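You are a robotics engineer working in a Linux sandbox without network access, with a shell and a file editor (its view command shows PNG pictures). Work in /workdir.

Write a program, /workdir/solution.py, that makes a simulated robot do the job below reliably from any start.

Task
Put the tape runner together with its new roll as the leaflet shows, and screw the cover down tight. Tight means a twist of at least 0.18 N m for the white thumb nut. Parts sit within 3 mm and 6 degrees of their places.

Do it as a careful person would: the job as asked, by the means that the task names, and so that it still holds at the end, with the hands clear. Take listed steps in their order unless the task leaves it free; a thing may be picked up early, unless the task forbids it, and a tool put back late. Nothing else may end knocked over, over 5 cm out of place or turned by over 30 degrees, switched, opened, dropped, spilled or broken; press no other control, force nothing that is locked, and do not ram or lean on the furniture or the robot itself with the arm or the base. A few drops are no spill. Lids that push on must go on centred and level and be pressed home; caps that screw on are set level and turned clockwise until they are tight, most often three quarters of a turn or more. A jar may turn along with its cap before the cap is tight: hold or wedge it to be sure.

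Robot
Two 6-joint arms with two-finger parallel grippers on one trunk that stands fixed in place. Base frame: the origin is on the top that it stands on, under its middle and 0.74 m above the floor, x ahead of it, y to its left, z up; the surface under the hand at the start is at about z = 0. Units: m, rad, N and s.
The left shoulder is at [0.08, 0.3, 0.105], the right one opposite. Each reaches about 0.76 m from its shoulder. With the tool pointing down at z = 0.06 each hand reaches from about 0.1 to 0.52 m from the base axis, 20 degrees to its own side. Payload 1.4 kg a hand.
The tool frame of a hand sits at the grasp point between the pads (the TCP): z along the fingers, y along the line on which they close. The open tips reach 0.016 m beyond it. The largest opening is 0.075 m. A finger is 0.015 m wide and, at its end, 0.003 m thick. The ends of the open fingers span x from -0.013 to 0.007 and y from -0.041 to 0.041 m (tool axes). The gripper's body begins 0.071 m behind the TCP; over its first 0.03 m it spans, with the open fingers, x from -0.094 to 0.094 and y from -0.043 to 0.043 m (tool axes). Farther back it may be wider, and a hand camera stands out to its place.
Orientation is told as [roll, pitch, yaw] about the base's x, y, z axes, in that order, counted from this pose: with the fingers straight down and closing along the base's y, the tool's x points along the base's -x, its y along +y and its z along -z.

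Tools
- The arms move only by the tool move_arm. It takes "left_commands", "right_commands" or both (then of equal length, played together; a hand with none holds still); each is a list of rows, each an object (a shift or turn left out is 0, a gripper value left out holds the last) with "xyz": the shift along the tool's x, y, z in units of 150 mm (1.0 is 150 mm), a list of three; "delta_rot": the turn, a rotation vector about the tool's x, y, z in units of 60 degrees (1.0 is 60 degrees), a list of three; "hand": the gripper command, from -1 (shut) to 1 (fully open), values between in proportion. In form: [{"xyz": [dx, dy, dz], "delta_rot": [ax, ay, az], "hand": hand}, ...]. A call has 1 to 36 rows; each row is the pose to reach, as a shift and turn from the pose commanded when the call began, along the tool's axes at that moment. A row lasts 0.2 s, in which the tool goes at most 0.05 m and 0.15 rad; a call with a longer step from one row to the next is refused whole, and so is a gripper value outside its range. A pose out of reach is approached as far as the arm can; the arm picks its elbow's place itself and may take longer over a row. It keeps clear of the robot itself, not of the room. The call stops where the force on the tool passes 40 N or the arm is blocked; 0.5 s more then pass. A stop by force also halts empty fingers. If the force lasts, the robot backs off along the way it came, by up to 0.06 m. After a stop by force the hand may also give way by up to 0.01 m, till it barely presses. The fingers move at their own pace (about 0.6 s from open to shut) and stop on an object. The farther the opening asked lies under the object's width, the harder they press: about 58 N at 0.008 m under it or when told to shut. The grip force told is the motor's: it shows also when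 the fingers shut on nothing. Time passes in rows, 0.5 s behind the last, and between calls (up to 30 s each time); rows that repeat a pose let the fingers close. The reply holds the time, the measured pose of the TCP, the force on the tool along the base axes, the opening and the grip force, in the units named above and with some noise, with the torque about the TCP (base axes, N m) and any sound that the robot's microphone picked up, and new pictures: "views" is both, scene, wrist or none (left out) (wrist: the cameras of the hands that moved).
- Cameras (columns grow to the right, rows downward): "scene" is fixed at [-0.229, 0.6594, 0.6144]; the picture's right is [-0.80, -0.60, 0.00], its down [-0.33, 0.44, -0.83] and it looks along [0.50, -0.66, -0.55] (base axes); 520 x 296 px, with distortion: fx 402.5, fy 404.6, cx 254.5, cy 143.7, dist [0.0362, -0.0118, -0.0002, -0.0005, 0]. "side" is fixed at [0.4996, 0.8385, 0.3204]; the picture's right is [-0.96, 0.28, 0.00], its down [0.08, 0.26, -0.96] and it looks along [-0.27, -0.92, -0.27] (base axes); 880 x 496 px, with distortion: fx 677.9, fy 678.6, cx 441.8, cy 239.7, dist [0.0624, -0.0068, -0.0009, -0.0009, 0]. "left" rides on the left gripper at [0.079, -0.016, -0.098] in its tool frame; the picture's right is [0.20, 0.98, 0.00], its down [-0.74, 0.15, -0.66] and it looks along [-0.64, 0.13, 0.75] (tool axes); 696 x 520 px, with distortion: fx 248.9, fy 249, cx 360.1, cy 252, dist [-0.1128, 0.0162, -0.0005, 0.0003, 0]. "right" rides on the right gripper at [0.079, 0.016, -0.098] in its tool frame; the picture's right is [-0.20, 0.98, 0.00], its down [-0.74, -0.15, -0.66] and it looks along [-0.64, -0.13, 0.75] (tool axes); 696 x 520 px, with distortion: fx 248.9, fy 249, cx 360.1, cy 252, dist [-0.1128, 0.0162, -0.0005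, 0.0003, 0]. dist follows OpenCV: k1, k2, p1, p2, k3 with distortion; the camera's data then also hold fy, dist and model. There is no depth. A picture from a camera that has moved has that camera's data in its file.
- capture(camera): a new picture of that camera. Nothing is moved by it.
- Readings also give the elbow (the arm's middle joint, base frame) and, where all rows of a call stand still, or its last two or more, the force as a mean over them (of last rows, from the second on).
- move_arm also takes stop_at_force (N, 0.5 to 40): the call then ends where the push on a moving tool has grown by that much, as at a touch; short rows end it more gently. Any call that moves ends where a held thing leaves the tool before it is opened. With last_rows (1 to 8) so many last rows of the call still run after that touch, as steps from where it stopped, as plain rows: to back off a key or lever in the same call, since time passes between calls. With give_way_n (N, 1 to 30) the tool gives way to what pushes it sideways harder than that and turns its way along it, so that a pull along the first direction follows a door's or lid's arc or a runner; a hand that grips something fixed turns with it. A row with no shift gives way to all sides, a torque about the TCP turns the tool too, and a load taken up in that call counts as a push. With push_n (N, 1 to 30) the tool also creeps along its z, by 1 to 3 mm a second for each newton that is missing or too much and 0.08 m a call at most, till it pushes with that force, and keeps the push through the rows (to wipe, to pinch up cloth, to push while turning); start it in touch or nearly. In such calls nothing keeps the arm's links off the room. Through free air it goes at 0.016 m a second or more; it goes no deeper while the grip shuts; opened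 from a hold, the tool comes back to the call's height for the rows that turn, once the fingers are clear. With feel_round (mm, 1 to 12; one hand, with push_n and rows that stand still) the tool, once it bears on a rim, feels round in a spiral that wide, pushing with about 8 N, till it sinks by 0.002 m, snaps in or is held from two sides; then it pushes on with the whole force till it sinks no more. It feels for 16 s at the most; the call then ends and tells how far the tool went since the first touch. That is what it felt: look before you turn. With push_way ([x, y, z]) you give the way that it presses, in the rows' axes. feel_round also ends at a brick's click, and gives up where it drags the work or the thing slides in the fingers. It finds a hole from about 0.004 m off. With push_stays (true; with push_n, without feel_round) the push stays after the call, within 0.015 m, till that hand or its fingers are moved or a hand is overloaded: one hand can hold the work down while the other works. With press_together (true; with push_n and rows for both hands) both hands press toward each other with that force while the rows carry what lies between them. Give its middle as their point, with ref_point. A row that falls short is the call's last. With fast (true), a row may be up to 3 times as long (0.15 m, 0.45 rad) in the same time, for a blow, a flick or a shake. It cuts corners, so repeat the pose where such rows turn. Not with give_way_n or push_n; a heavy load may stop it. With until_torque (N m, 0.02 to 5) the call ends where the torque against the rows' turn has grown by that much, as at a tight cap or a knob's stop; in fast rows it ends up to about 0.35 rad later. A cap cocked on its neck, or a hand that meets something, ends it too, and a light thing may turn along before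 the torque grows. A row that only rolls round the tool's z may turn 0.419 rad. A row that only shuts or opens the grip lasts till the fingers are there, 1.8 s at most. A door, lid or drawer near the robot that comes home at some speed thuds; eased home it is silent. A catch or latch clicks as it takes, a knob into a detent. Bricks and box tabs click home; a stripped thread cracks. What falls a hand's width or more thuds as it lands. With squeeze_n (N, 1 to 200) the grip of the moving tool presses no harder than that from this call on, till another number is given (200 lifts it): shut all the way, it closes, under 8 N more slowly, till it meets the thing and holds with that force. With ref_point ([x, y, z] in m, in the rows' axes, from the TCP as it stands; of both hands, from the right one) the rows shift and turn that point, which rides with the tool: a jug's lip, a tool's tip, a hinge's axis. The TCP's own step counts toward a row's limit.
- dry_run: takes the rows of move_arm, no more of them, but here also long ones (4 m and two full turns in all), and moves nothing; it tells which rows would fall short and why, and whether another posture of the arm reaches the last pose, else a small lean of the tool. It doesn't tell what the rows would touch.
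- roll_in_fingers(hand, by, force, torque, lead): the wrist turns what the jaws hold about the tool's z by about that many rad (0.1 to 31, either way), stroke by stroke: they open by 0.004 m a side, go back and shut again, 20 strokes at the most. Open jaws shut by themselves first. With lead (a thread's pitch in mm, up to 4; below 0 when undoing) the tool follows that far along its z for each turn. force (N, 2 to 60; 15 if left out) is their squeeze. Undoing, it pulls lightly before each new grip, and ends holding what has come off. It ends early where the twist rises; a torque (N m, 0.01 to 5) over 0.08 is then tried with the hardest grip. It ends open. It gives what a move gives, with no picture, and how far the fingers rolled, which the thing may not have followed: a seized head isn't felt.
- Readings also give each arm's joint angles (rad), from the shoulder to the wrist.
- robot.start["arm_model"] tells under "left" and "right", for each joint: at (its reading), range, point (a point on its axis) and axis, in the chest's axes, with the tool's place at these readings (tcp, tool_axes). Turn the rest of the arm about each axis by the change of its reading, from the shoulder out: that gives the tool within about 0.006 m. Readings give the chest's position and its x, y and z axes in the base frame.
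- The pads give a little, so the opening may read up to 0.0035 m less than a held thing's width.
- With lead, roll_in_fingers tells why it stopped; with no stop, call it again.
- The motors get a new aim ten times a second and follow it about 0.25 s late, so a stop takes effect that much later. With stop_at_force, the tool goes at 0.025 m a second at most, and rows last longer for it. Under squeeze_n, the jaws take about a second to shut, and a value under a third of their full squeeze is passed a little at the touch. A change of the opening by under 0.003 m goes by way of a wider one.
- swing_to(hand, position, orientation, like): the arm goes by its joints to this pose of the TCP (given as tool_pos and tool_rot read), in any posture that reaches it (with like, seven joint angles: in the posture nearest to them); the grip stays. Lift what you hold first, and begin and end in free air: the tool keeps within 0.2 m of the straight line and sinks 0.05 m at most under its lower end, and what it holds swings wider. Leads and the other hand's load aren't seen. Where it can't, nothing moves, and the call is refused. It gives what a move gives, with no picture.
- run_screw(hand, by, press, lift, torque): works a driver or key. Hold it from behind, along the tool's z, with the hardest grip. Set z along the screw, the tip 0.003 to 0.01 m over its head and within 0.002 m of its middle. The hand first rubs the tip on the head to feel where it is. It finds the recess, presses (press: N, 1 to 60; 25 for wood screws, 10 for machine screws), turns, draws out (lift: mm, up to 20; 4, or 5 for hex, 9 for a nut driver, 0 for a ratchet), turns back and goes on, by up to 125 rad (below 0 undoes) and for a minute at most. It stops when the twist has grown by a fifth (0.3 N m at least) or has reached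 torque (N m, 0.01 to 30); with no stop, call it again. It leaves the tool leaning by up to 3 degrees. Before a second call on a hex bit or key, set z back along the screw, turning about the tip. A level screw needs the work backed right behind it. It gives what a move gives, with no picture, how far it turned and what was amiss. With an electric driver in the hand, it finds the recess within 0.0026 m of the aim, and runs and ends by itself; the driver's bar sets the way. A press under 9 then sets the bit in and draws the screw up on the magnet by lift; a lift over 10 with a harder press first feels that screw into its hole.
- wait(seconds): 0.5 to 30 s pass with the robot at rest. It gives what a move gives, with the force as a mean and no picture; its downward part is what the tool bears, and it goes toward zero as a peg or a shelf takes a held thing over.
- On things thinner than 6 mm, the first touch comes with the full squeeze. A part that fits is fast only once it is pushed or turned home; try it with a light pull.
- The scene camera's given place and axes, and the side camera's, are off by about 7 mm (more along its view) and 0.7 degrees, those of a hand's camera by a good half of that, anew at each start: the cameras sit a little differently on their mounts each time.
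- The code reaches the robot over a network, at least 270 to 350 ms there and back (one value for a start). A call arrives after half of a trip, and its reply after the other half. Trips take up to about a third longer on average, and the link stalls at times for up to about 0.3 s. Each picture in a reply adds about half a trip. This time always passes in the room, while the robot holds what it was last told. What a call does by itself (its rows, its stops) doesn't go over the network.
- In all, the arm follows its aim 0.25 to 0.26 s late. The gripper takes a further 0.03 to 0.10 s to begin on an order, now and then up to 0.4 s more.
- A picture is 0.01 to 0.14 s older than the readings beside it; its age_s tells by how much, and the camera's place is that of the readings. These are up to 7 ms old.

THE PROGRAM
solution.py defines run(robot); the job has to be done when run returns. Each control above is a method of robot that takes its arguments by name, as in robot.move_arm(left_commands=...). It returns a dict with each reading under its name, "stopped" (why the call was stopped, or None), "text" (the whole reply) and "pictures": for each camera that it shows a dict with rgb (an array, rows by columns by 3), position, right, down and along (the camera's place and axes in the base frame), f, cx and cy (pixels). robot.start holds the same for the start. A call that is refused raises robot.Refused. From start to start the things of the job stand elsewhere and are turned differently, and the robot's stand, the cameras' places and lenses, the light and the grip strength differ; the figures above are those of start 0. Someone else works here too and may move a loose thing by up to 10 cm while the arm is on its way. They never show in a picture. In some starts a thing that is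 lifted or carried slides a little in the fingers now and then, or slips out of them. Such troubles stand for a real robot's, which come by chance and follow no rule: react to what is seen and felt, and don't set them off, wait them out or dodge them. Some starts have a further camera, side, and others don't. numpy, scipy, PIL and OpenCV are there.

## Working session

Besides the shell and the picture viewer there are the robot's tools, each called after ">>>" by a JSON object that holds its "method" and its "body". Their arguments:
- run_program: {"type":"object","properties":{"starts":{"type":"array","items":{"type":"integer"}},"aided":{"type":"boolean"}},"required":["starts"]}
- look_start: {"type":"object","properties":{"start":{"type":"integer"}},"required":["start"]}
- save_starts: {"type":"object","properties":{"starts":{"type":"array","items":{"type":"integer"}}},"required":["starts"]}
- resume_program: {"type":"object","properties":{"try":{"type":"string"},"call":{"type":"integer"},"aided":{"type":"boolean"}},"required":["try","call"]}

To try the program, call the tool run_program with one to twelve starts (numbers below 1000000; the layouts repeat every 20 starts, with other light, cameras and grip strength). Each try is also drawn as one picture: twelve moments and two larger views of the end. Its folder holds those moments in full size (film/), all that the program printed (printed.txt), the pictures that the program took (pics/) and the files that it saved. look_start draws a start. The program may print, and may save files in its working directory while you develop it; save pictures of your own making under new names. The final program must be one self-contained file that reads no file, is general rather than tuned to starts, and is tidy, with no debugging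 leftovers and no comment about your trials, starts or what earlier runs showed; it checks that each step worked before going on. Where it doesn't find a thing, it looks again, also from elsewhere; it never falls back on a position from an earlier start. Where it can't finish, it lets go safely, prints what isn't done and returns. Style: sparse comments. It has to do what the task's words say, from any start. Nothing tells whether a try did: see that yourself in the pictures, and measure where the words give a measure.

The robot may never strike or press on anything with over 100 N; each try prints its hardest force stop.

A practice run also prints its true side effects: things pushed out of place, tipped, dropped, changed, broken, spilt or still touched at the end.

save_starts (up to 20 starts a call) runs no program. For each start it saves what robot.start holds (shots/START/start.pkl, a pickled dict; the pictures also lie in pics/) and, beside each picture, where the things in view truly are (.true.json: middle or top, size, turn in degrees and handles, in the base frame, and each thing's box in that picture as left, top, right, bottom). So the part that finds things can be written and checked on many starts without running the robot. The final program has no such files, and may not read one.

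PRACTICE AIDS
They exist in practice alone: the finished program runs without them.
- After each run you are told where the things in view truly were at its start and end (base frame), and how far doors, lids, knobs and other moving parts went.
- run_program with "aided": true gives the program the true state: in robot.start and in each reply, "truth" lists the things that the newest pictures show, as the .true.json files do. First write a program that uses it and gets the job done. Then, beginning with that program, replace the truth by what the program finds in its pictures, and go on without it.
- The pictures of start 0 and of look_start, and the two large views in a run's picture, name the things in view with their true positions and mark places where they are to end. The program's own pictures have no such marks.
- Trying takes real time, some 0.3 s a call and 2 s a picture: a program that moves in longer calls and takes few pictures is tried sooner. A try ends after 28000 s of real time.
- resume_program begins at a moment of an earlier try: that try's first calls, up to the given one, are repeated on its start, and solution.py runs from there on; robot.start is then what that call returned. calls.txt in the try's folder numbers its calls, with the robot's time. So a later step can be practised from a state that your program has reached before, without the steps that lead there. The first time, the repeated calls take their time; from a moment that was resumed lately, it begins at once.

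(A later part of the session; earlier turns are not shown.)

```bash
cd /workdir; cp /tmp/solution_036.py solution.py; grep -n "Setback" runs/042_start94/trace.txt | cut -c1-100; awk 'NR>=18' runs/042_start94/trace.txt | sed -n '1,135p' | cut -c1-210
```

```text
37:Setback: the right hand was stopped: stopped in row 15 (right hand): the held thing left the tool
324:Setback: the right hand was stopped: stopped in row 10 (right hand): the force on the tool passe
338:Setback: the right hand was stopped: stopped in row 5 (right hand): the force on the tool passed
   9 mv r n15 at [234. -34. 145.] short [ 2.9  0.9 -1.2] [ 0.1 -0.4 -0.4] F[-0.3 -2.1 -1.6] T0.05 w75.2   
   10 see case True q0.81 sc0.54 sh1.00 su1 d[ 0.1 -0.2 -0.5] [-0.2  0.2 -0. ] tilt0.2r 
#10 take_case
#10 take case .
   plan case cost1.2 right pitch 0->0 yaw 108->-35 to [273. -63.   8.] 5.6s
   11 grip (0.022,) -> 21.6 F[-1.  -0.9 -1. ] 
   12 mv r n12 at [197. -89.  76.] short [-1.3 -0.2  0.8] [0.  0.2 0.1] F[0.7 1.7 0.9] T-0.01 w21.6   
   13 see case True q0.85 sc0.60 sh0.70 su2 d[ 0.2  0.6 -0.5] [-0.1 -0.   0. ] tilt0.2r 
#13 pick right case [127.   2.  29.]
   14 mv r n2 at [197. -90.  56.] short [-0.4  0.7 -0.8] [-0.1  0.3  0. ] F[0.4 0.2 0.6] T-0.01 w21.6   
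   15 see case True q0.89 sc0.65 sh0.65 su3 d[ 0.   0.3 -0.6] [-0.  -0.1  0. ] tilt0.2r 
   16 mv r n2 at [197. -90.  39.] short [-1.2  0.2 -1.5] [0.  0.4 0.1] F[0.3 0.1 0.9] T0.00 w21.6   
   17 see case True q0.96 sc0.69 sh0.60 su2 d[ 0.2  0.3 -0.4] [-0. -0.  0.] tilt0.2r 
   18 mv r n1 at [197. -90.  37.] short [-0.6  0.5  0.2] [0.1 0.1 0.1] F[-1. -1.  0.] T-0.01 w21.6   
   19 grip (0,) -> 4.9 F[-1.9 -1.4 -0.6] 
#19 hold right case
#19 step
#19 put_down right .
   20 mv r n25 at [198. -12.  61.] short [ 51.   94.2 -11.9] [ -0.3  -0.3 -71. ] F[ 2.3  2.  -0.4] T0.00 w0.1 stopped in row 15 (right hand): the held thing left the tool; the commanded pose is now the measured
Setback: the right hand was stopped: stopped in row 15 (right hand): the held thing left the tool; the commanded pose is now the measured one.
#20 recover left
   21 mv l n1 at [216. 331. 144.] short [-0.8 -0.   0.2] [ 0.  -0.1  0.2] F[-1.8  0.3 -1.4] T0.01 w75.3   
#21 recover right
   22 grip (0,) -> 0.1 F[0.4 2.6 0.6] 
The case has slipped out.
#22 release right .
   23 grip (0.016,) -> 16.0 F[-0.9 -0.2 -0.9] 
   24 mv r n5 at [198. -13.  99.] short [-0.1  0.2  1.1] [ 0.1 -0.1  0.1] F[ 0.1 -0.1  0.2] T0.00 w16.0   
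#24 step
   25 mv r n5 at [291. -41. 144.] short [1.8 1.5 0.8] [ 0.3 -0.5  0.1] F[ 0.1 -0.1 -1.3] T-0.02 w16.0   
   26 detect case [267. -18.  32.] tilt0.1r
#26 take_case
#26 take case .
   plan case cost1.3 right pitch -0->0 yaw 68->-35 to [288. -63.   8.] 5.4s
   27 mv r n5 at [190. -52.  76.] short [ 1.2 -0.4  1.2] [-0.2 -0.4 -0.2] F[0.6 0.4 0.4] T-0.01 w22.0   
   28 see case True q0.88 sc0.66 sh0.72 su1 d[ 0.1  0.1 -0.1] [ 0.  -0.  -0.1] tilt0.1r 
#28 pick right case [127.   2.  29.]
   29 mv r n2 at [191. -52.  56.] short [ 0.4 -0.2 -1. ] [-0.3 -0.2 -0.2] F[0.1 0.2 1.6] T0.00 w22.0   
   30 see case True q0.93 sc0.71 sh0.67 su1 d[-0.   0.1 -0.3] [-0. -0. -0.] tilt0.1r 
   31 mv r n2 at [191. -53.  37.] short [0.  0.1 0.3] [-0.1  0.1 -0.2] F[-0.7 -2.5 -0.7] T-0.01 w22.0   
   32 see case True q0.96 sc0.71 sh0.61 su1 d[ 0.3  0.4 -0.2] [ 0.  0. -0.] tilt0.1r 
   33 grip (0,) -> 4.9 F[ 0.1 -2.2 -0.4] 
#33 hold right case
#33 step
#33 put_down right .
   34 mv r n20 at [264.  62.  51.] short [ 0.3 -0.5 -2.2] [-0.4  0.1 -0.6] F[-1.  -1.8 -1. ] T0.01 w4.9   
   35 see case True q0.86 sc0.61 sh0.61 su0 d[-0.1  0.2  0.7] [ 0.1  0.5 -0.1] tilt0.6 
   36 mv r n4 at [265.  63.  38.] short [-0.5 -1.  -2.8] [-0.5 -0.1 -0.4] F[-0.3 -0.4 -0.4] T0.00 w4.9   
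#36 release right .
   37 grip (0.016,) -> 15.7 F[-2.  -2.1 -0.5] 
   38 mv r n4 at [265.  63.  77.] short [-0.1  0.2  1.4] [ 0.2  0.2 -0. ] F[ 0.1 -0.2 -0.1] T-0.01 w15.7   
   39 see case True q0.91 sc0.70 sh0.70 su0 d[0.5 0.6 0.7] [ 0.3 -0.2 -0.2] tilt0.1r 
#39 step
#39 take_part small wheel
#39 take small wheel . 0.0292
   plan small wheel cost2.0 left pitch -0->-0 yaw -2->-52 to [280. -11.  13.] 1.6s
   40 mv r n20 at [ 220. -340.  140.] short [0.4 0.3 0. ] [-0.1  0.6  0.2] F[1.3 0.7 1.3] T0.00 w15.7   
   41 grip (0.032,) -> 31.8 F[ 0.9 -0.2  0.1] 
   42 mv l n6 at [281. 231.  77.] short [-1.2 -0.1 -2.2] [0.5 0.  0.6] F[-0.5  0.5  0. ] T-0.02 w31.8   
   43 see small wheel True q0.96 sc0.52 sh1.00 su10 d[ 0.5 -1.9 -0.1] [-0.  -0.1  0. ] tilt0.1r 
#43 pick left small wheel [-2.  0. 27.]
   44 mv l n2 at [278. 229.  53.] short [ 0.8  0.7 -0.2] [ 0.3 -0.   0.5] F[0.  0.2 1.2] T-0.03 w31.8   
   45 see small wheel True q0.96 sc0.63 sh0.97 su3 d[ 0.4 -0.5  0. ] [-0.  -0.  -0.2] tilt0.1r 
   46 mv l n2 at [277. 228.  36.] short [ 1.4  1.3 -1.3] [ 0.3 -0.   0.4] F[ 0.2 -0.2  1.1] T-0.02 w31.8   
   47 see small wheel True q0.93 sc0.62 sh0.78 su2 d[ 0.3 -0.2  0.1] [-0.  -0.1 -0.1] tilt0.1r 
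   48 mv l n1 at [278. 229.  34.] short [0.2 0.8 0.7] [-0.1 -0.3  0.1] F[-0.8  0.3 -0.4] T-0.01 w31.8   
   49 grip (0,) -> 14.7 F[1.5 0.9 0.9] 
#49 hold left small wheel
#49 step
#49 fit_part left
#49 present left [279. -11.  13.]
   50 mv l n17 at [277.  -8.  70.] short [ 0.4 -1.3 -0.9] [ 0.1  0.1 -0.4] F[-0.4  0.5  0.2] T0.01 w14.7   misfit [ 1.4  0.1 30.1] [-0.1  0.3  0. ]
   51 see case True q0.90 sc0.63 sh0.81 su1 d[ 0.1  0.2 -0.2] [0.1 0.  0. ] tilt0.1r 
   51 see small wheel True q0.97 sc0.55 sh0.69 su1 d[-0.4  0.  -0.4] [-0.  -0.2  0.6] tilt0.5 misfit [ 3.   0.2 29.3] [-0.4 -0.   0. ]
#51 line_up left 0.0242
   52 mv l n2 at [278.  -8.  64.] short [-0.7 -0.6 -0.2] [ 0.1  0.1 -0.2] F[-1.2  1.7 -0.4] T0.04 w14.7   misfit [ 0.5 -0.9 24.4] [-0.1  0.1  0. ]
   53 see case True q0.92 sc0.65 sh0.82 su1 d[-0.1  0.1 -0.1] [ 0. -0. -0.] tilt0.1r 
   53 see small wheel True q0.96 sc0.54 sh0.69 su0 d[ 0.  -0.  -0.1] [ 0.1 -0.   0.3] tilt0.1 misfit [ 0.8 -0.7 24.2] [-0.1  0.   0. ]
   54 mv l n1 at [278.  -9.  63.] short [-0.3 -0.2  0.5] [-0.1  0.1  0.1] F[-1.   2.4 -1. ] T0.02 w14.7   misfit [ 0.2 -0.4 23.7] [-0.1 -0.1  0. ]
   55 see case True q0.90 sc0.64 sh0.82 su0 d[-0.  -0.  -0.1] [ 0.  0. -0.] tilt0.1r 
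   55 see small wheel True q0.97 sc0.55 sh0.69 su0 d[ 0.  -0.  -0.1] [ 0.  -0.   0.2] tilt0.1 misfit [ 0.3 -0.8 23.6] [-0.1 -0.   0. ]
   56 mv l n5 at [278. -10.  54.] short [-0.2  0.3 -0.4] [0.2 0.1 0.1] F[-0.5  0.1  0.7] T0.00 w14.7   misfit [-0.4 -0.1 14.7] [-0.1  0.2  0. ]
   57 see case True q0.95 sc0.69 sh0.81 su0 d[ 0.  -0.  -0.1] [0. 0. 0.] tilt0.1r 
   57 see small wheel True q0.93 sc0.51 sh0.69 su0 d[ 0.   0.  -0.1] [-0.  -0.   0.2] tilt0.1 misfit [ 0.  -0.5 14.6] [-0.1  0.2  0. ]
   58 mv l n8 at [278. -10.  40.] short [-0.8  0.6 -1.4] [-0.1 -0.1 -0.1] F[-1.   0.   0.6] T0.01 w14.7   misfit [-0.7 -0.6  0.9] [ 0.1 -0.1  0. ]
#58 release left .
   59 grip (0.026000000000000002,) -> 25.6 F[ 0.  -0.8  0.8] 
   60 mv l n4 at [279. -10.  77.] short [-0.3  0.2  2.1] [-0.1  0.   0.1] F[-0.7  0.9 -0.7] T0.03 w25.6   
   61 see case True q0.79 sc0.65 sh0.87 su0 d[-0.   0.  -0.1] [ 0. -0. -0.] tilt0.1r 
   61 see small wheel True q0.99 sc0.61 sh1.00 su1 d[0.7 0.  0.1] [-0.4 -1.2 -0. ] tilt0.9 misfit [ 0.1 -0.2  0.5] [-0.8  0.7  0. ]
#61 step
#61 step
#61 take_part large wheel
#61 take large wheel . 0.0513
   plan large wheel cost2.4 left pitch -8->-8 yaw -17->-67 to [289. -61.  13.] 1.5s
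   62 mv l n8 at [422. 152.  74.] short [ 0.4 -0.6  0.5] [-0.1 -0.4  0.5] F[ 2.3 -1.1  0.2] T-0.05 w39.7   
   63 see large wheel True q0.92 sc0.63 sh0.97 su0 d[ 0.1 -0.  -0. ] [ 0. -0.  0.] tilt0.3r 
#63 pick left large wheel [-4.  1. 27.]
   64 mv l n2 at [426. 150.  54.] short [-0.8 -0.  -1. ] [ 0.1 -0.1  0.2] F[-0.5  0.   1.2] T-0.01 w39.7   
   65 see large wheel True q0.94 sc0.62 sh0.90 su1 d[ 0.1  0.  -0.1] [ 0. -0.  0.] tilt0.3r 
   66 mv l n2 at [428. 148.  35.] short [-0.1  1.3 -0.5] [ 0.1 -0.1  0.1] F[ 0.6 -0.3  0.9] T-0.02 w39.7   
   67 see large wheel True q0.91 sc0.61 sh0.84 su1 d[ 0.1 -0.  -0. ] [-0. -0. -0.] tilt0.3r 
   68 mv l n1 at [428. 149.  35.] short [-0.2  0.7 -0.2] [ 0.1 -0.2  0.1] F[-0.6  0.2  0.2] T-0.02 w39.7   
   69 grip (0,) -> 22.9 F[ 1.5 -1.7  3. ] 
#69 hold left large wheel
#69 step
#69 fit_part left
#69 present left [289. -61.  13.]
   70 mv l n18 at [287. -57.  90.] short [-0.4 -1.   1.1] [-0.3  0.3 -0.2] F[ 1.3 -1.9  1.2] T-0.01 w22.9   misfit [ 1.1 -0.7 50.2] [-0.6 -0.1  0. ]
   71 see case True q0.77 sc0.74 sh0.64 su0 d[-0.1 -0.1 -0. ] [0. 0. 0.] tilt0.1r 
   71 see large wheel True q0.91 sc0.61 sh0.82 su0 d[ 0.1  0.  -0.2] [ 0.  -0.1 -0.2] tilt0.6 misfit [ 2.6 -0.1 49.3] [-0.5 -0.3  0. ]
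#71 line_up left 0.0463
   72 mv l n1 at [287. -57.  87.] short [-0.  -1.2 -1. ] [-0.2  0.2 -0.2] F[-1.7  2.2 -1.6] T0.01 w22.9   misfit [ 1.2 -0.4 47.3] [-0.2 -0.1  0. ]
   73 see case True q1.00 sc0.76 sh0.63 su0 d[-0.  0. -0.] [ 0.  0. -0.] tilt0.1r 
   73 see large wheel True q0.92 sc0.62 sh0.83 su0 d[ 0.  -0.  -0.1] [ 0.  -0.1 -0. ] tilt0.3 misfit [ 1.  -0.2 47.6] [-0.3 -0.1  0. ]
   74 mv l n1 at [287. -58.  87.] short [ 0.  -0.7 -1.2] [-0.   0.3  0.1] F[-0.8  0.5 -0.2] T0.01 w22.9   misfit [ 0.6 -0.2 47.5] [-0.3  0.   0. ]
   75 see case True q0.80 sc0.74 sh0.63 su0 d[ 0. -0. -0.] [0. 0. 0.] tilt0.1r 
   75 see large wheel True q0.88 sc0.59 sh0.83 su0 d[ 0.  -0.  -0.1] [ 0.  -0.1  0. ] tilt0.2 misfit [ 0.7 -0.3 47.6] [-0.3  0.1  0. ]
   76 mv l n6 at [288. -59.  77.] short [-0.8  0.8 -1. ] [ 0.1  0.4 -0.1] F[-0.6 -0.1  0.6] T0.00 w22.9   misfit [-1.1 -0.8 37.3] [-0.4  0.2  0. ]
   77 see case True q0.99 sc0.76 sh0.61 su0 d[-0.  0.  0.] [ 0.  0. -0.] tilt0.2r 
   77 see large wheel True q0.90 sc0.59 sh0.83 su0 d[-0. -0. -0.] [ 0.  -0.1  0. ] tilt0.3 misfit [-0.6 -0.7 37.3] [-0.4  0.2  0. ]
   78 mv l n19 at [287. -60.  40.] short [ 0.6  0.9 -1.4] [ 0.1 -0.2  0.1] F[ 0.2  0.  -0.2] T0.00 w22.9   misfit [-0.8  0.8  0.9] [0.2 0.  0. ]
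#78 release left .
   79 grip (0.034,) -> 33.6 F[-1.1  2.8 -0.3] 
   80 mv l n4 at [286. -56.  75.] short [-1.1  1.5  3.2] [-0.1 -0.1 -0.1] F[-0.1 -0.4 -1. ] T0.05 w33.6   
   81 see case True q0.91 sc0.69 sh0.79 su0 d[-0.   0.  -0.1] [ 0. -0. -0.] tilt0.1r 
   81 see large wheel True q0.97 sc0.48 sh0.90 su1 d[ 0.2  0.4 -0.2] [-0.4 -1.1  0. ] tilt1.0 misfit [-0.2  0.3  0.7] [-0.6  1.   0. ]
#81 step
#81 step
#81 take_part spool
#81 take spool . 0.0290
   plan spool cost2.6 left pitch 0->0 yaw -74->-49 to [280. -12.  17.] 1.4s
   82 mv l n18 at [486. 219.  65.] short [1.7 0.7 2.3] [ 0.4 -0.3 -0.5] F[ 3.3 -1.8  0.5] T0.02 w45.6   
   83 see spool True q0.98 sc0.69 sh1.00 su0 d[-0.  -0.1  0. ] [ 0. -0. -0.] tilt0.1r 
#83 pick left spool [-1.  2. 20.]
```

```bash
cd /workdir; ls; ls runs | tail -30
```

```text
__pycache__
dev
pics
runs
shots
solution.py
src
start0
summ.py
033_start45
033_start49
034_start40
034_start50
034_start52
034_start53
035_start40
035_start50
035_start52
035_start53
036_start212
036_start213
036_start214
036_start215
036_start216
036_start217
036_start218
036_start219
036_start221
036_start224
036_start227
036_start230
040_start216
041_start1043
041_start216
041_start217
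042_start1006
042_start1043
042_start217
042_start94
```

```bash
cd /workdir; sed -n 270,360p runs/042_start94/trace.txt | cut -c1-260
```

```text
   plan guide roller none
   plan guide roller none
#149 take guide roller .
   plan guide roller cost11.2 right pitch -0->0 yaw 155->-85 to [ 359. -265.   15.] 0.4s
   plan guide roller cost10.5 right pitch 20->20 yaw -25->95 to [ 361. -285.   15.] 0.5s
   150 mv r n26 at [206. -32.  56.] short [-0.7 -1.6  0.3] [-0.2 -0.3 -0.4] F[-0.4 -0.7  0. ] T0.00 w29.7   
   151 see guide roller True q0.93 sc0.68 sh1.00 su7 d[ 0.5 -0.9 -0.4] [ 0.1  0.1 -0.2] tilt90.0r 
   151 detect guide roller [186. -26.   7.] tilt90.0r
#151 pick right guide roller [-12.   1.  17.]
   152 mv r n2 at [199. -32.  36.] short [-1.1  1.3 -0.1] [ 0.4 -0.5 -0.1] F[ 0.3 -0.5  1.2] T-0.03 w29.7   
   153 see guide roller True q0.95 sc0.73 sh1.00 su0 d[-0.1  0.1 -0. ] [ 0.1  0.  -0.2] tilt90.0r 
   154 mv r n2 at [195. -29.  23.] short [-2.7  0.7 -4.3] [-0.1  0.8  0. ] F[ 3.1 -1.8 16.6] T-0.15 w29.8   
   155 see guide roller True q0.99 sc0.74 sh1.00 su1 d[0.1 0.5 0.1] [-0.1  0.   0.2] tilt90.0r 
   156 mv r n1 at [196. -29.  23.] short [-3.3  0.8 -3.5] [0.1 1.3 0.2] F[ 3.9 -3.4 19.9] T-0.22 w29.8   
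   157 mv r n1 at [195. -30.  23.] short [-3.   1.2 -3.4] [0.5 0.9 0.2] F[ 1.7 -1.2 21.4] T-0.16 w29.8   
   158 grip (0,) -> 12.9 F[ 0.7  0.2 21. ] 
#158 hold right guide roller
#158 step
#158 fit_part right
#158 put_down right .
   159 mv r n20 at [ 334. -258.   38.] short [ 2.9 -1.7  3.8] [-0.1 -1.4  0. ] F[ 0.3 -0.1  0.3] T0.02 w12.9   
   160 see guide roller True q0.95 sc0.68 sh0.69 su1 d[1.  0.  0.5] [-0.4 -0.1 -0. ] tilt90.3 
   161 mv r n3 at [ 334. -259.   28.] short [ 3.6 -2.3  0.4] [-0.7 -1.3  0.3] F[-0.7  0.2  3.7] T-0.02 w12.8   
#161 release right .
   162 grip (0.024,) -> 23.8 F[0.6 0.7 2.6] 
   163 mv r n4 at [ 337. -272.   59.] short [ 0.1 -1.1  4.7] [ 0.2 -0.3  0.3] F[ 0.3  0.8 -0.3] T-0.01 w23.8   
   164 see guide roller True q0.97 sc0.79 sh1.00 su0 d[ 0.5  0.2 -0.8] [-0.1 -0.9  0.9] tilt90.0r 
   164 detect guide roller [ 331. -247.   15.] tilt90.0r
#164 step
#164 take_part guide roller
#164 take guide roller . 0.0298
   plan guide roller none
   plan guide roller none
#164 take guide roller .
   plan guide roller cost3.6 right pitch 38->-36 yaw -81->-4 to [ 407. -275.   10.] 0.4s
   plan guide roller cost3.7 right pitch 38->-36 yaw 99->4 to [ 407. -275.   10.] 0.5s
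   165 mv r n3 at [ 337. -284.   55.] short [0.4 2.3 2.1] [ 0.7 -0.4  0.3] F[ 0.9 -0.2 -0.5] T-0.01 w29.9   
   166 see guide roller True q0.97 sc0.79 sh1.00 su1 d[0.3 0.  0.1] [ 0.1 -0.  -0.2] tilt90.0r 
   166 detect guide roller [ 331. -247.   15.] tilt90.0r
#166 pick right guide roller [-11.   1.  20.]
   167 mv r n2 at [ 333. -269.   40.] short [2.2 0.8 0.3] [ 0.1 -0.7 -0.3] F[ 0.6 -0.4  0.9] T0.01 w29.9   
   168 see guide roller True q0.86 sc0.68 sh1.00 su0 d[ 0.  -0.   0.1] [-0.  0.  0.] tilt90.0r 
   169 mv r n2 at [ 331. -257.   26.] short [ 2.1  0.2 -0.4] [ 0.1 -0.6 -0.3] F[ 0.3 -1.   2.2] T0.00 w29.9   
   170 see guide roller True q0.98 sc0.77 sh1.00 su0 d[-0.   0.  -0.1] [-0.   0.   0.1] tilt90.0r 
   171 mv r n1 at [ 332. -258.   26.] short [ 1.1  1.2 -0.2] [ 0.1 -0.4 -0.3] F[ 0.9 -1.2  2.8] T0.02 w29.9   
   172 mv r n1 at [ 332. -257.   26.] short [ 1.5  0.3 -0. ] [-0.4 -0.3 -0. ] F[ 1.5 -2.2  1.6] T-0.01 w29.9   
   173 grip (0,) -> 13.2 F[ 1.7 -0.6  0.2] 
#173 hold right guide roller
#173 step
#173 fit_part right
#173 put_down right .
   174 mv r n26 at [ 416. -275.   56.] short [-14.1   0.2 -11.8] [0.2 4.1 0.6] F[-2.9  0.  15.3] T0.06 w13.3   
   175 see guide roller False q0.41 sc0.24 sh0.40 su5 d[0. 0. 0.] [0. 0. 0.] tilt11.5 
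   176 mv r n8 at [ 422. -274.   56.] short [-19.6  -0.1 -24.8] [0.4 6.3 0.5] F[-7.4 -0.3 12.6] T0.08 w13.3 stopped in row 10 (right hand): the force on the tool passed its limit at 42 N (the readings are from after th  
Setback: the right hand was stopped: stopped in row 10 (right hand): the force on the tool passed its limit at 42 N (the readings are from after the stop); the commanded pose is now the measured one.
#176 recover left
   177 mv l n1 at [224. 340. 138.] short [-1.7 -0.5  0.9] [-0.2 -0.3 -0.1] F[-0.2  0.  -1.7] T0.02 w64.3   
#177 recover right
   178 mv r n1 at [ 422. -274.   57.] short [-6.5 -0.5 -1.1] [ 0.1  1.2 -0.1] F[1.1 0.4 5.1] T0.02 w13.3   
   179 grip (0,) -> 13.3 F[1.1 0.5 4.7] 
   180 mv r n6 at [ 417. -274.   90.] short [5.2 0.5 9.6] [ 0.3 -2.1  0.1] F[ 0.1  0.4 -1.2] T-0.03 w13.3   
#180 step
#180 fit_part right
#180 put_down right .
   181 mv r n9 at [ 402. -279.   51.] short [ 1.6 -1.3 -6.7] [-1.5 -0.1  0.5] F[-7.7 -6.3 28.4] T0.10 w13.3   
   182 detect cover [ 409. -189.   30.] tilt0.0r
   182 see guide roller True q0.62 sc0.37 sh0.33 su2 d[-4.1 -0.  -4.3] [-0.   2.6 -0.1] tilt16.5 
   183 mv r n8 at [ 404. -279.   57.] short [ -1.8  -2.4 -32. ] [-1.5 -0.2  0.2] F[-8.1 -4.8 16.1] T0.05 w13.3 stopped in row 5 (right hand): the force on the tool passed its limit at 53 N (the readings are from after the  
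Setback: the right hand was stopped: stopped in row 5 (right hand): the force on the tool passed its limit at 53 N (the readings are from after the stop); the commanded pose is now the measured one.
#183 recover left
   184 mv l n1 at [225. 340. 138.] short [-0.5 -0.2  0.1] [ 0.  -0.1  0. ] F[1.1 1.2 0.4] T-0.01 w64.3   
#184 recover right
   185 mv r n1 at [ 405. -279.   56.] short [-0.8 -1.3 -2. ] [-0.5  0.2 -0.1] F[-5.7 -4.4 17. ] T0.09 w13.3   
   186 grip (0,) -> 13.3 F[-4.8 -4.3 16.2] 
   187 mv r n6 at [ 404. -278.   91.] short [ 0.7 -1.   8.6] [ 0.7 -1.2 -0.1] F[ 0.4 -0.3 -1.4] T0.00 w13.3   
#187 step
#187 fit_part right
#187 put_down right .
   188 mv r n24 at [325. 191.  32.] short [4.5 1.5 6.7] [ 0.4 -1.3 -0.1] F[1.4 1.6 3.7] T0.01 w13.3   
   189 see guide roller False q0.34 sc0.21 sh0.33 su0 d[0. 0. 0.] [0. 0. 0.] tilt20.2 
   190 mv r n2 at [326. 192.  25.] short [3.4 0.1 0.4] [ 0.3 -1.  -0.1] F[-3.4 -4.9  5.9] T-0.01 w13.3   
#190 release right .
   191 grip (0.024,) -> 23.8 F[-1.9  0.   8.7] 
   192 mv r n4 at [313. 175.  49.] short [-0.3 -1.2  9.2] [ 0.4 -0.3 -0.2] F[1.9 3.2 0.2] T0.01 w24.2   
   193 detect guide roller [328. 195.  15.] tilt90.0r
   193 see guide roller True q0.90 sc0.63 sh1.00 su0 d[-7.2  0.  -3.7] [ -0.6 -90.   -1.9] tilt90.0r 
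#193 step
#193 take_part guide roller
#193 take guide roller . 0.0298
   plan guide roller none
   plan guide roller none
```

```bash
cd /workdir; ls runs/042_start94 runs/042_start94/film | head -40; grep -n "cover" runs/042_start94/trace.txt | head -30 | cut -c1-200; cat runs/042_start94/printed.txt | tail -20
```

```text
runs/042_start94:
calls.txt
film
film.png
log.pkl
pics
printed.txt
solution.py
states.pkl
trace.txt

runs/042_start94/film:
00_0s.png
01_48s.png
02_77s.png
03_114s.png
04_146s.png
05_209s.png
06_263s.png
07_370s.png
08_457s.png
09_629s.png
10_737s.png
11_855s.png
14:   8 detect cover [ 440. -123.   31.] tilt0.0r
38:#20 recover left
40:#21 recover right
325:#176 recover left
327:#177 recover right
335:   182 detect cover [ 409. -189.   30.] tilt0.0r
339:#183 recover left
341:#184 recover right
467:#254 take_part cover
468:#254 take cover . 0.0330
469:   plan cover cost1.7 right pitch -0->-0 yaw 103->100 to [289. -62.  14.] 0.1s
471:   256 see cover True q0.91 sc0.60 sh0.78 su8 d[-0.6  0.4 -0.6] [0.1 0.2 0.1] tilt0.0r 
472:#256 pick right cover [62.  0. 50.]
474:   258 see cover True q0.91 sc0.67 sh0.69 su5 d[-0.3  0.  -0.5] [ 0.1  0.1 -0.1] tilt0.0r 
476:   260 see cover True q0.97 sc0.74 sh0.62 su3 d[-0.  -0.1 -0.6] [ 0.1  0.1 -0. ] tilt0.1r 
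478:#261 hold right cover
483:   263 see cover True q1.00 sc0.76 sh0.47 su0 d[-0.2 -0.1 -0.3] [ 0.   0.1 -0. ] tilt0.3 
486:   265 see cover True q1.00 sc0.79 sh0.63 su0 d[-1.7  0.1  2.8] [ 0.  -2.2  0.1] tilt2.1 misfit [ 1.   1.  27.6] [ 0.1 -2.1 -0.4]
489:   267 see cover True q1.00 sc0.79 sh0.63 su0 d[-0.  0. -0.] [0. 0. 0.] tilt0.4 misfit [-0.4 -0.  17.2] [ 0.2 -0.2 -0. ]
491:   269 see cover True q1.00 sc0.78 sh0.63 su0 d[-0.  0. -0.] [ 0. -0.  0.] tilt0.4 misfit [-0.6  0.9  8. ] [ 0.2 -0.2  0.1]
494:   271 see cover True q1.00 sc0.78 sh0.63 su0 d[-0.  0. -0.] [ 0. -0.  0.] tilt0.4 misfit [-0.3  0.4  6.5] [ 0.2 -0.2  0. ]
496:   273 see cover True q0.99 sc0.75 sh0.63 su0 d[-0.  0. -0.] [-0.  0.  0.] tilt0.2 misfit [-0.6  0.1  0.4] [-0.2  0.2  0. ]
501:   277 see cover True q0.97 sc0.74 sh0.78 su1 d[-0.6 -0.2 -0.7] [-0.   0.2 -0.1] tilt0.5 misfit [-0.3  0.3  1.1] [-0.1  0.5  0.2]
522:   287 see cover True q0.98 sc0.78 sh0.77 su0 d[ 0.1 -0.1  0.1] [ 0.  -0.   0.1] tilt0.4r misfit [0.7 0.7 0.2] [0.4 0.  0.2]
526:   289 see cover True q0.99 sc0.79 sh0.77 su0 d[0.  0.1 0. ] [ 0. -0.  0.] tilt0.3r misfit [0.7 0.7 0.2] [0.3 0.  0.2]
529:   291 see cover True q0.97 sc0.77 sh0.80 su0 d[0.  0.1 0. ] [-0. -0.  0.] tilt0.3r misfit [0.7 0.8 0.2] [0.3 0.1 0.2]
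532:   293 see cover True q0.97 sc0.79 sh0.81 su1 d[-0.  -0.3 -0.1] [ 0. -0.  0.] tilt0.3r misfit [0.7 0.7 0.2] [0.3 0.1 0.2]
538:   297 see cover True q0.99 sc0.81 sh0.91 su1 d[-0.1  0.  -0.2] [-0.  0.  0.] tilt0.3r misfit [0.8 0.7 0.2] [0.3 0.1 0.2]
544:   299 see cover True q0.99 sc0.76 sh0.66 su2 d[ 0.2 -0.4 -0. ] [ 0.  -0.  -0.1] tilt0.3r misfit [0.8 0.6 0.2] [0.3 0.1 0.2]
547:   301 see cover True q0.99 sc0.78 sh0.63 su1 d[-0.1 -0.4 -0. ] [ 0.1  0.  -0. ] tilt0.3r misfit [0.9 0.6 0.1] [0.3 0.1 0.2]
first grip [125.1   0.   19. ]
Setback: the right hand was stopped: stopped in row 15 (right hand): the held thing left the tool; the commanded pose is now the measured one.
The case has slipped out.
Setback: the right hand was stopped: stopped in row 10 (right hand): the force on the tool passed its limit at 42 N (the readings are from after the stop); the 
Setback: the right hand was stopped: stopped in row 5 (right hand): the force on the tool passed its limit at 53 N (the readings are from after the stop); the c
The thumb nut takes 0.35 N m more than in running down.
The tape runner is put together and its cover is screwed down tight.
calls 440 pics 126 cpu 94
```

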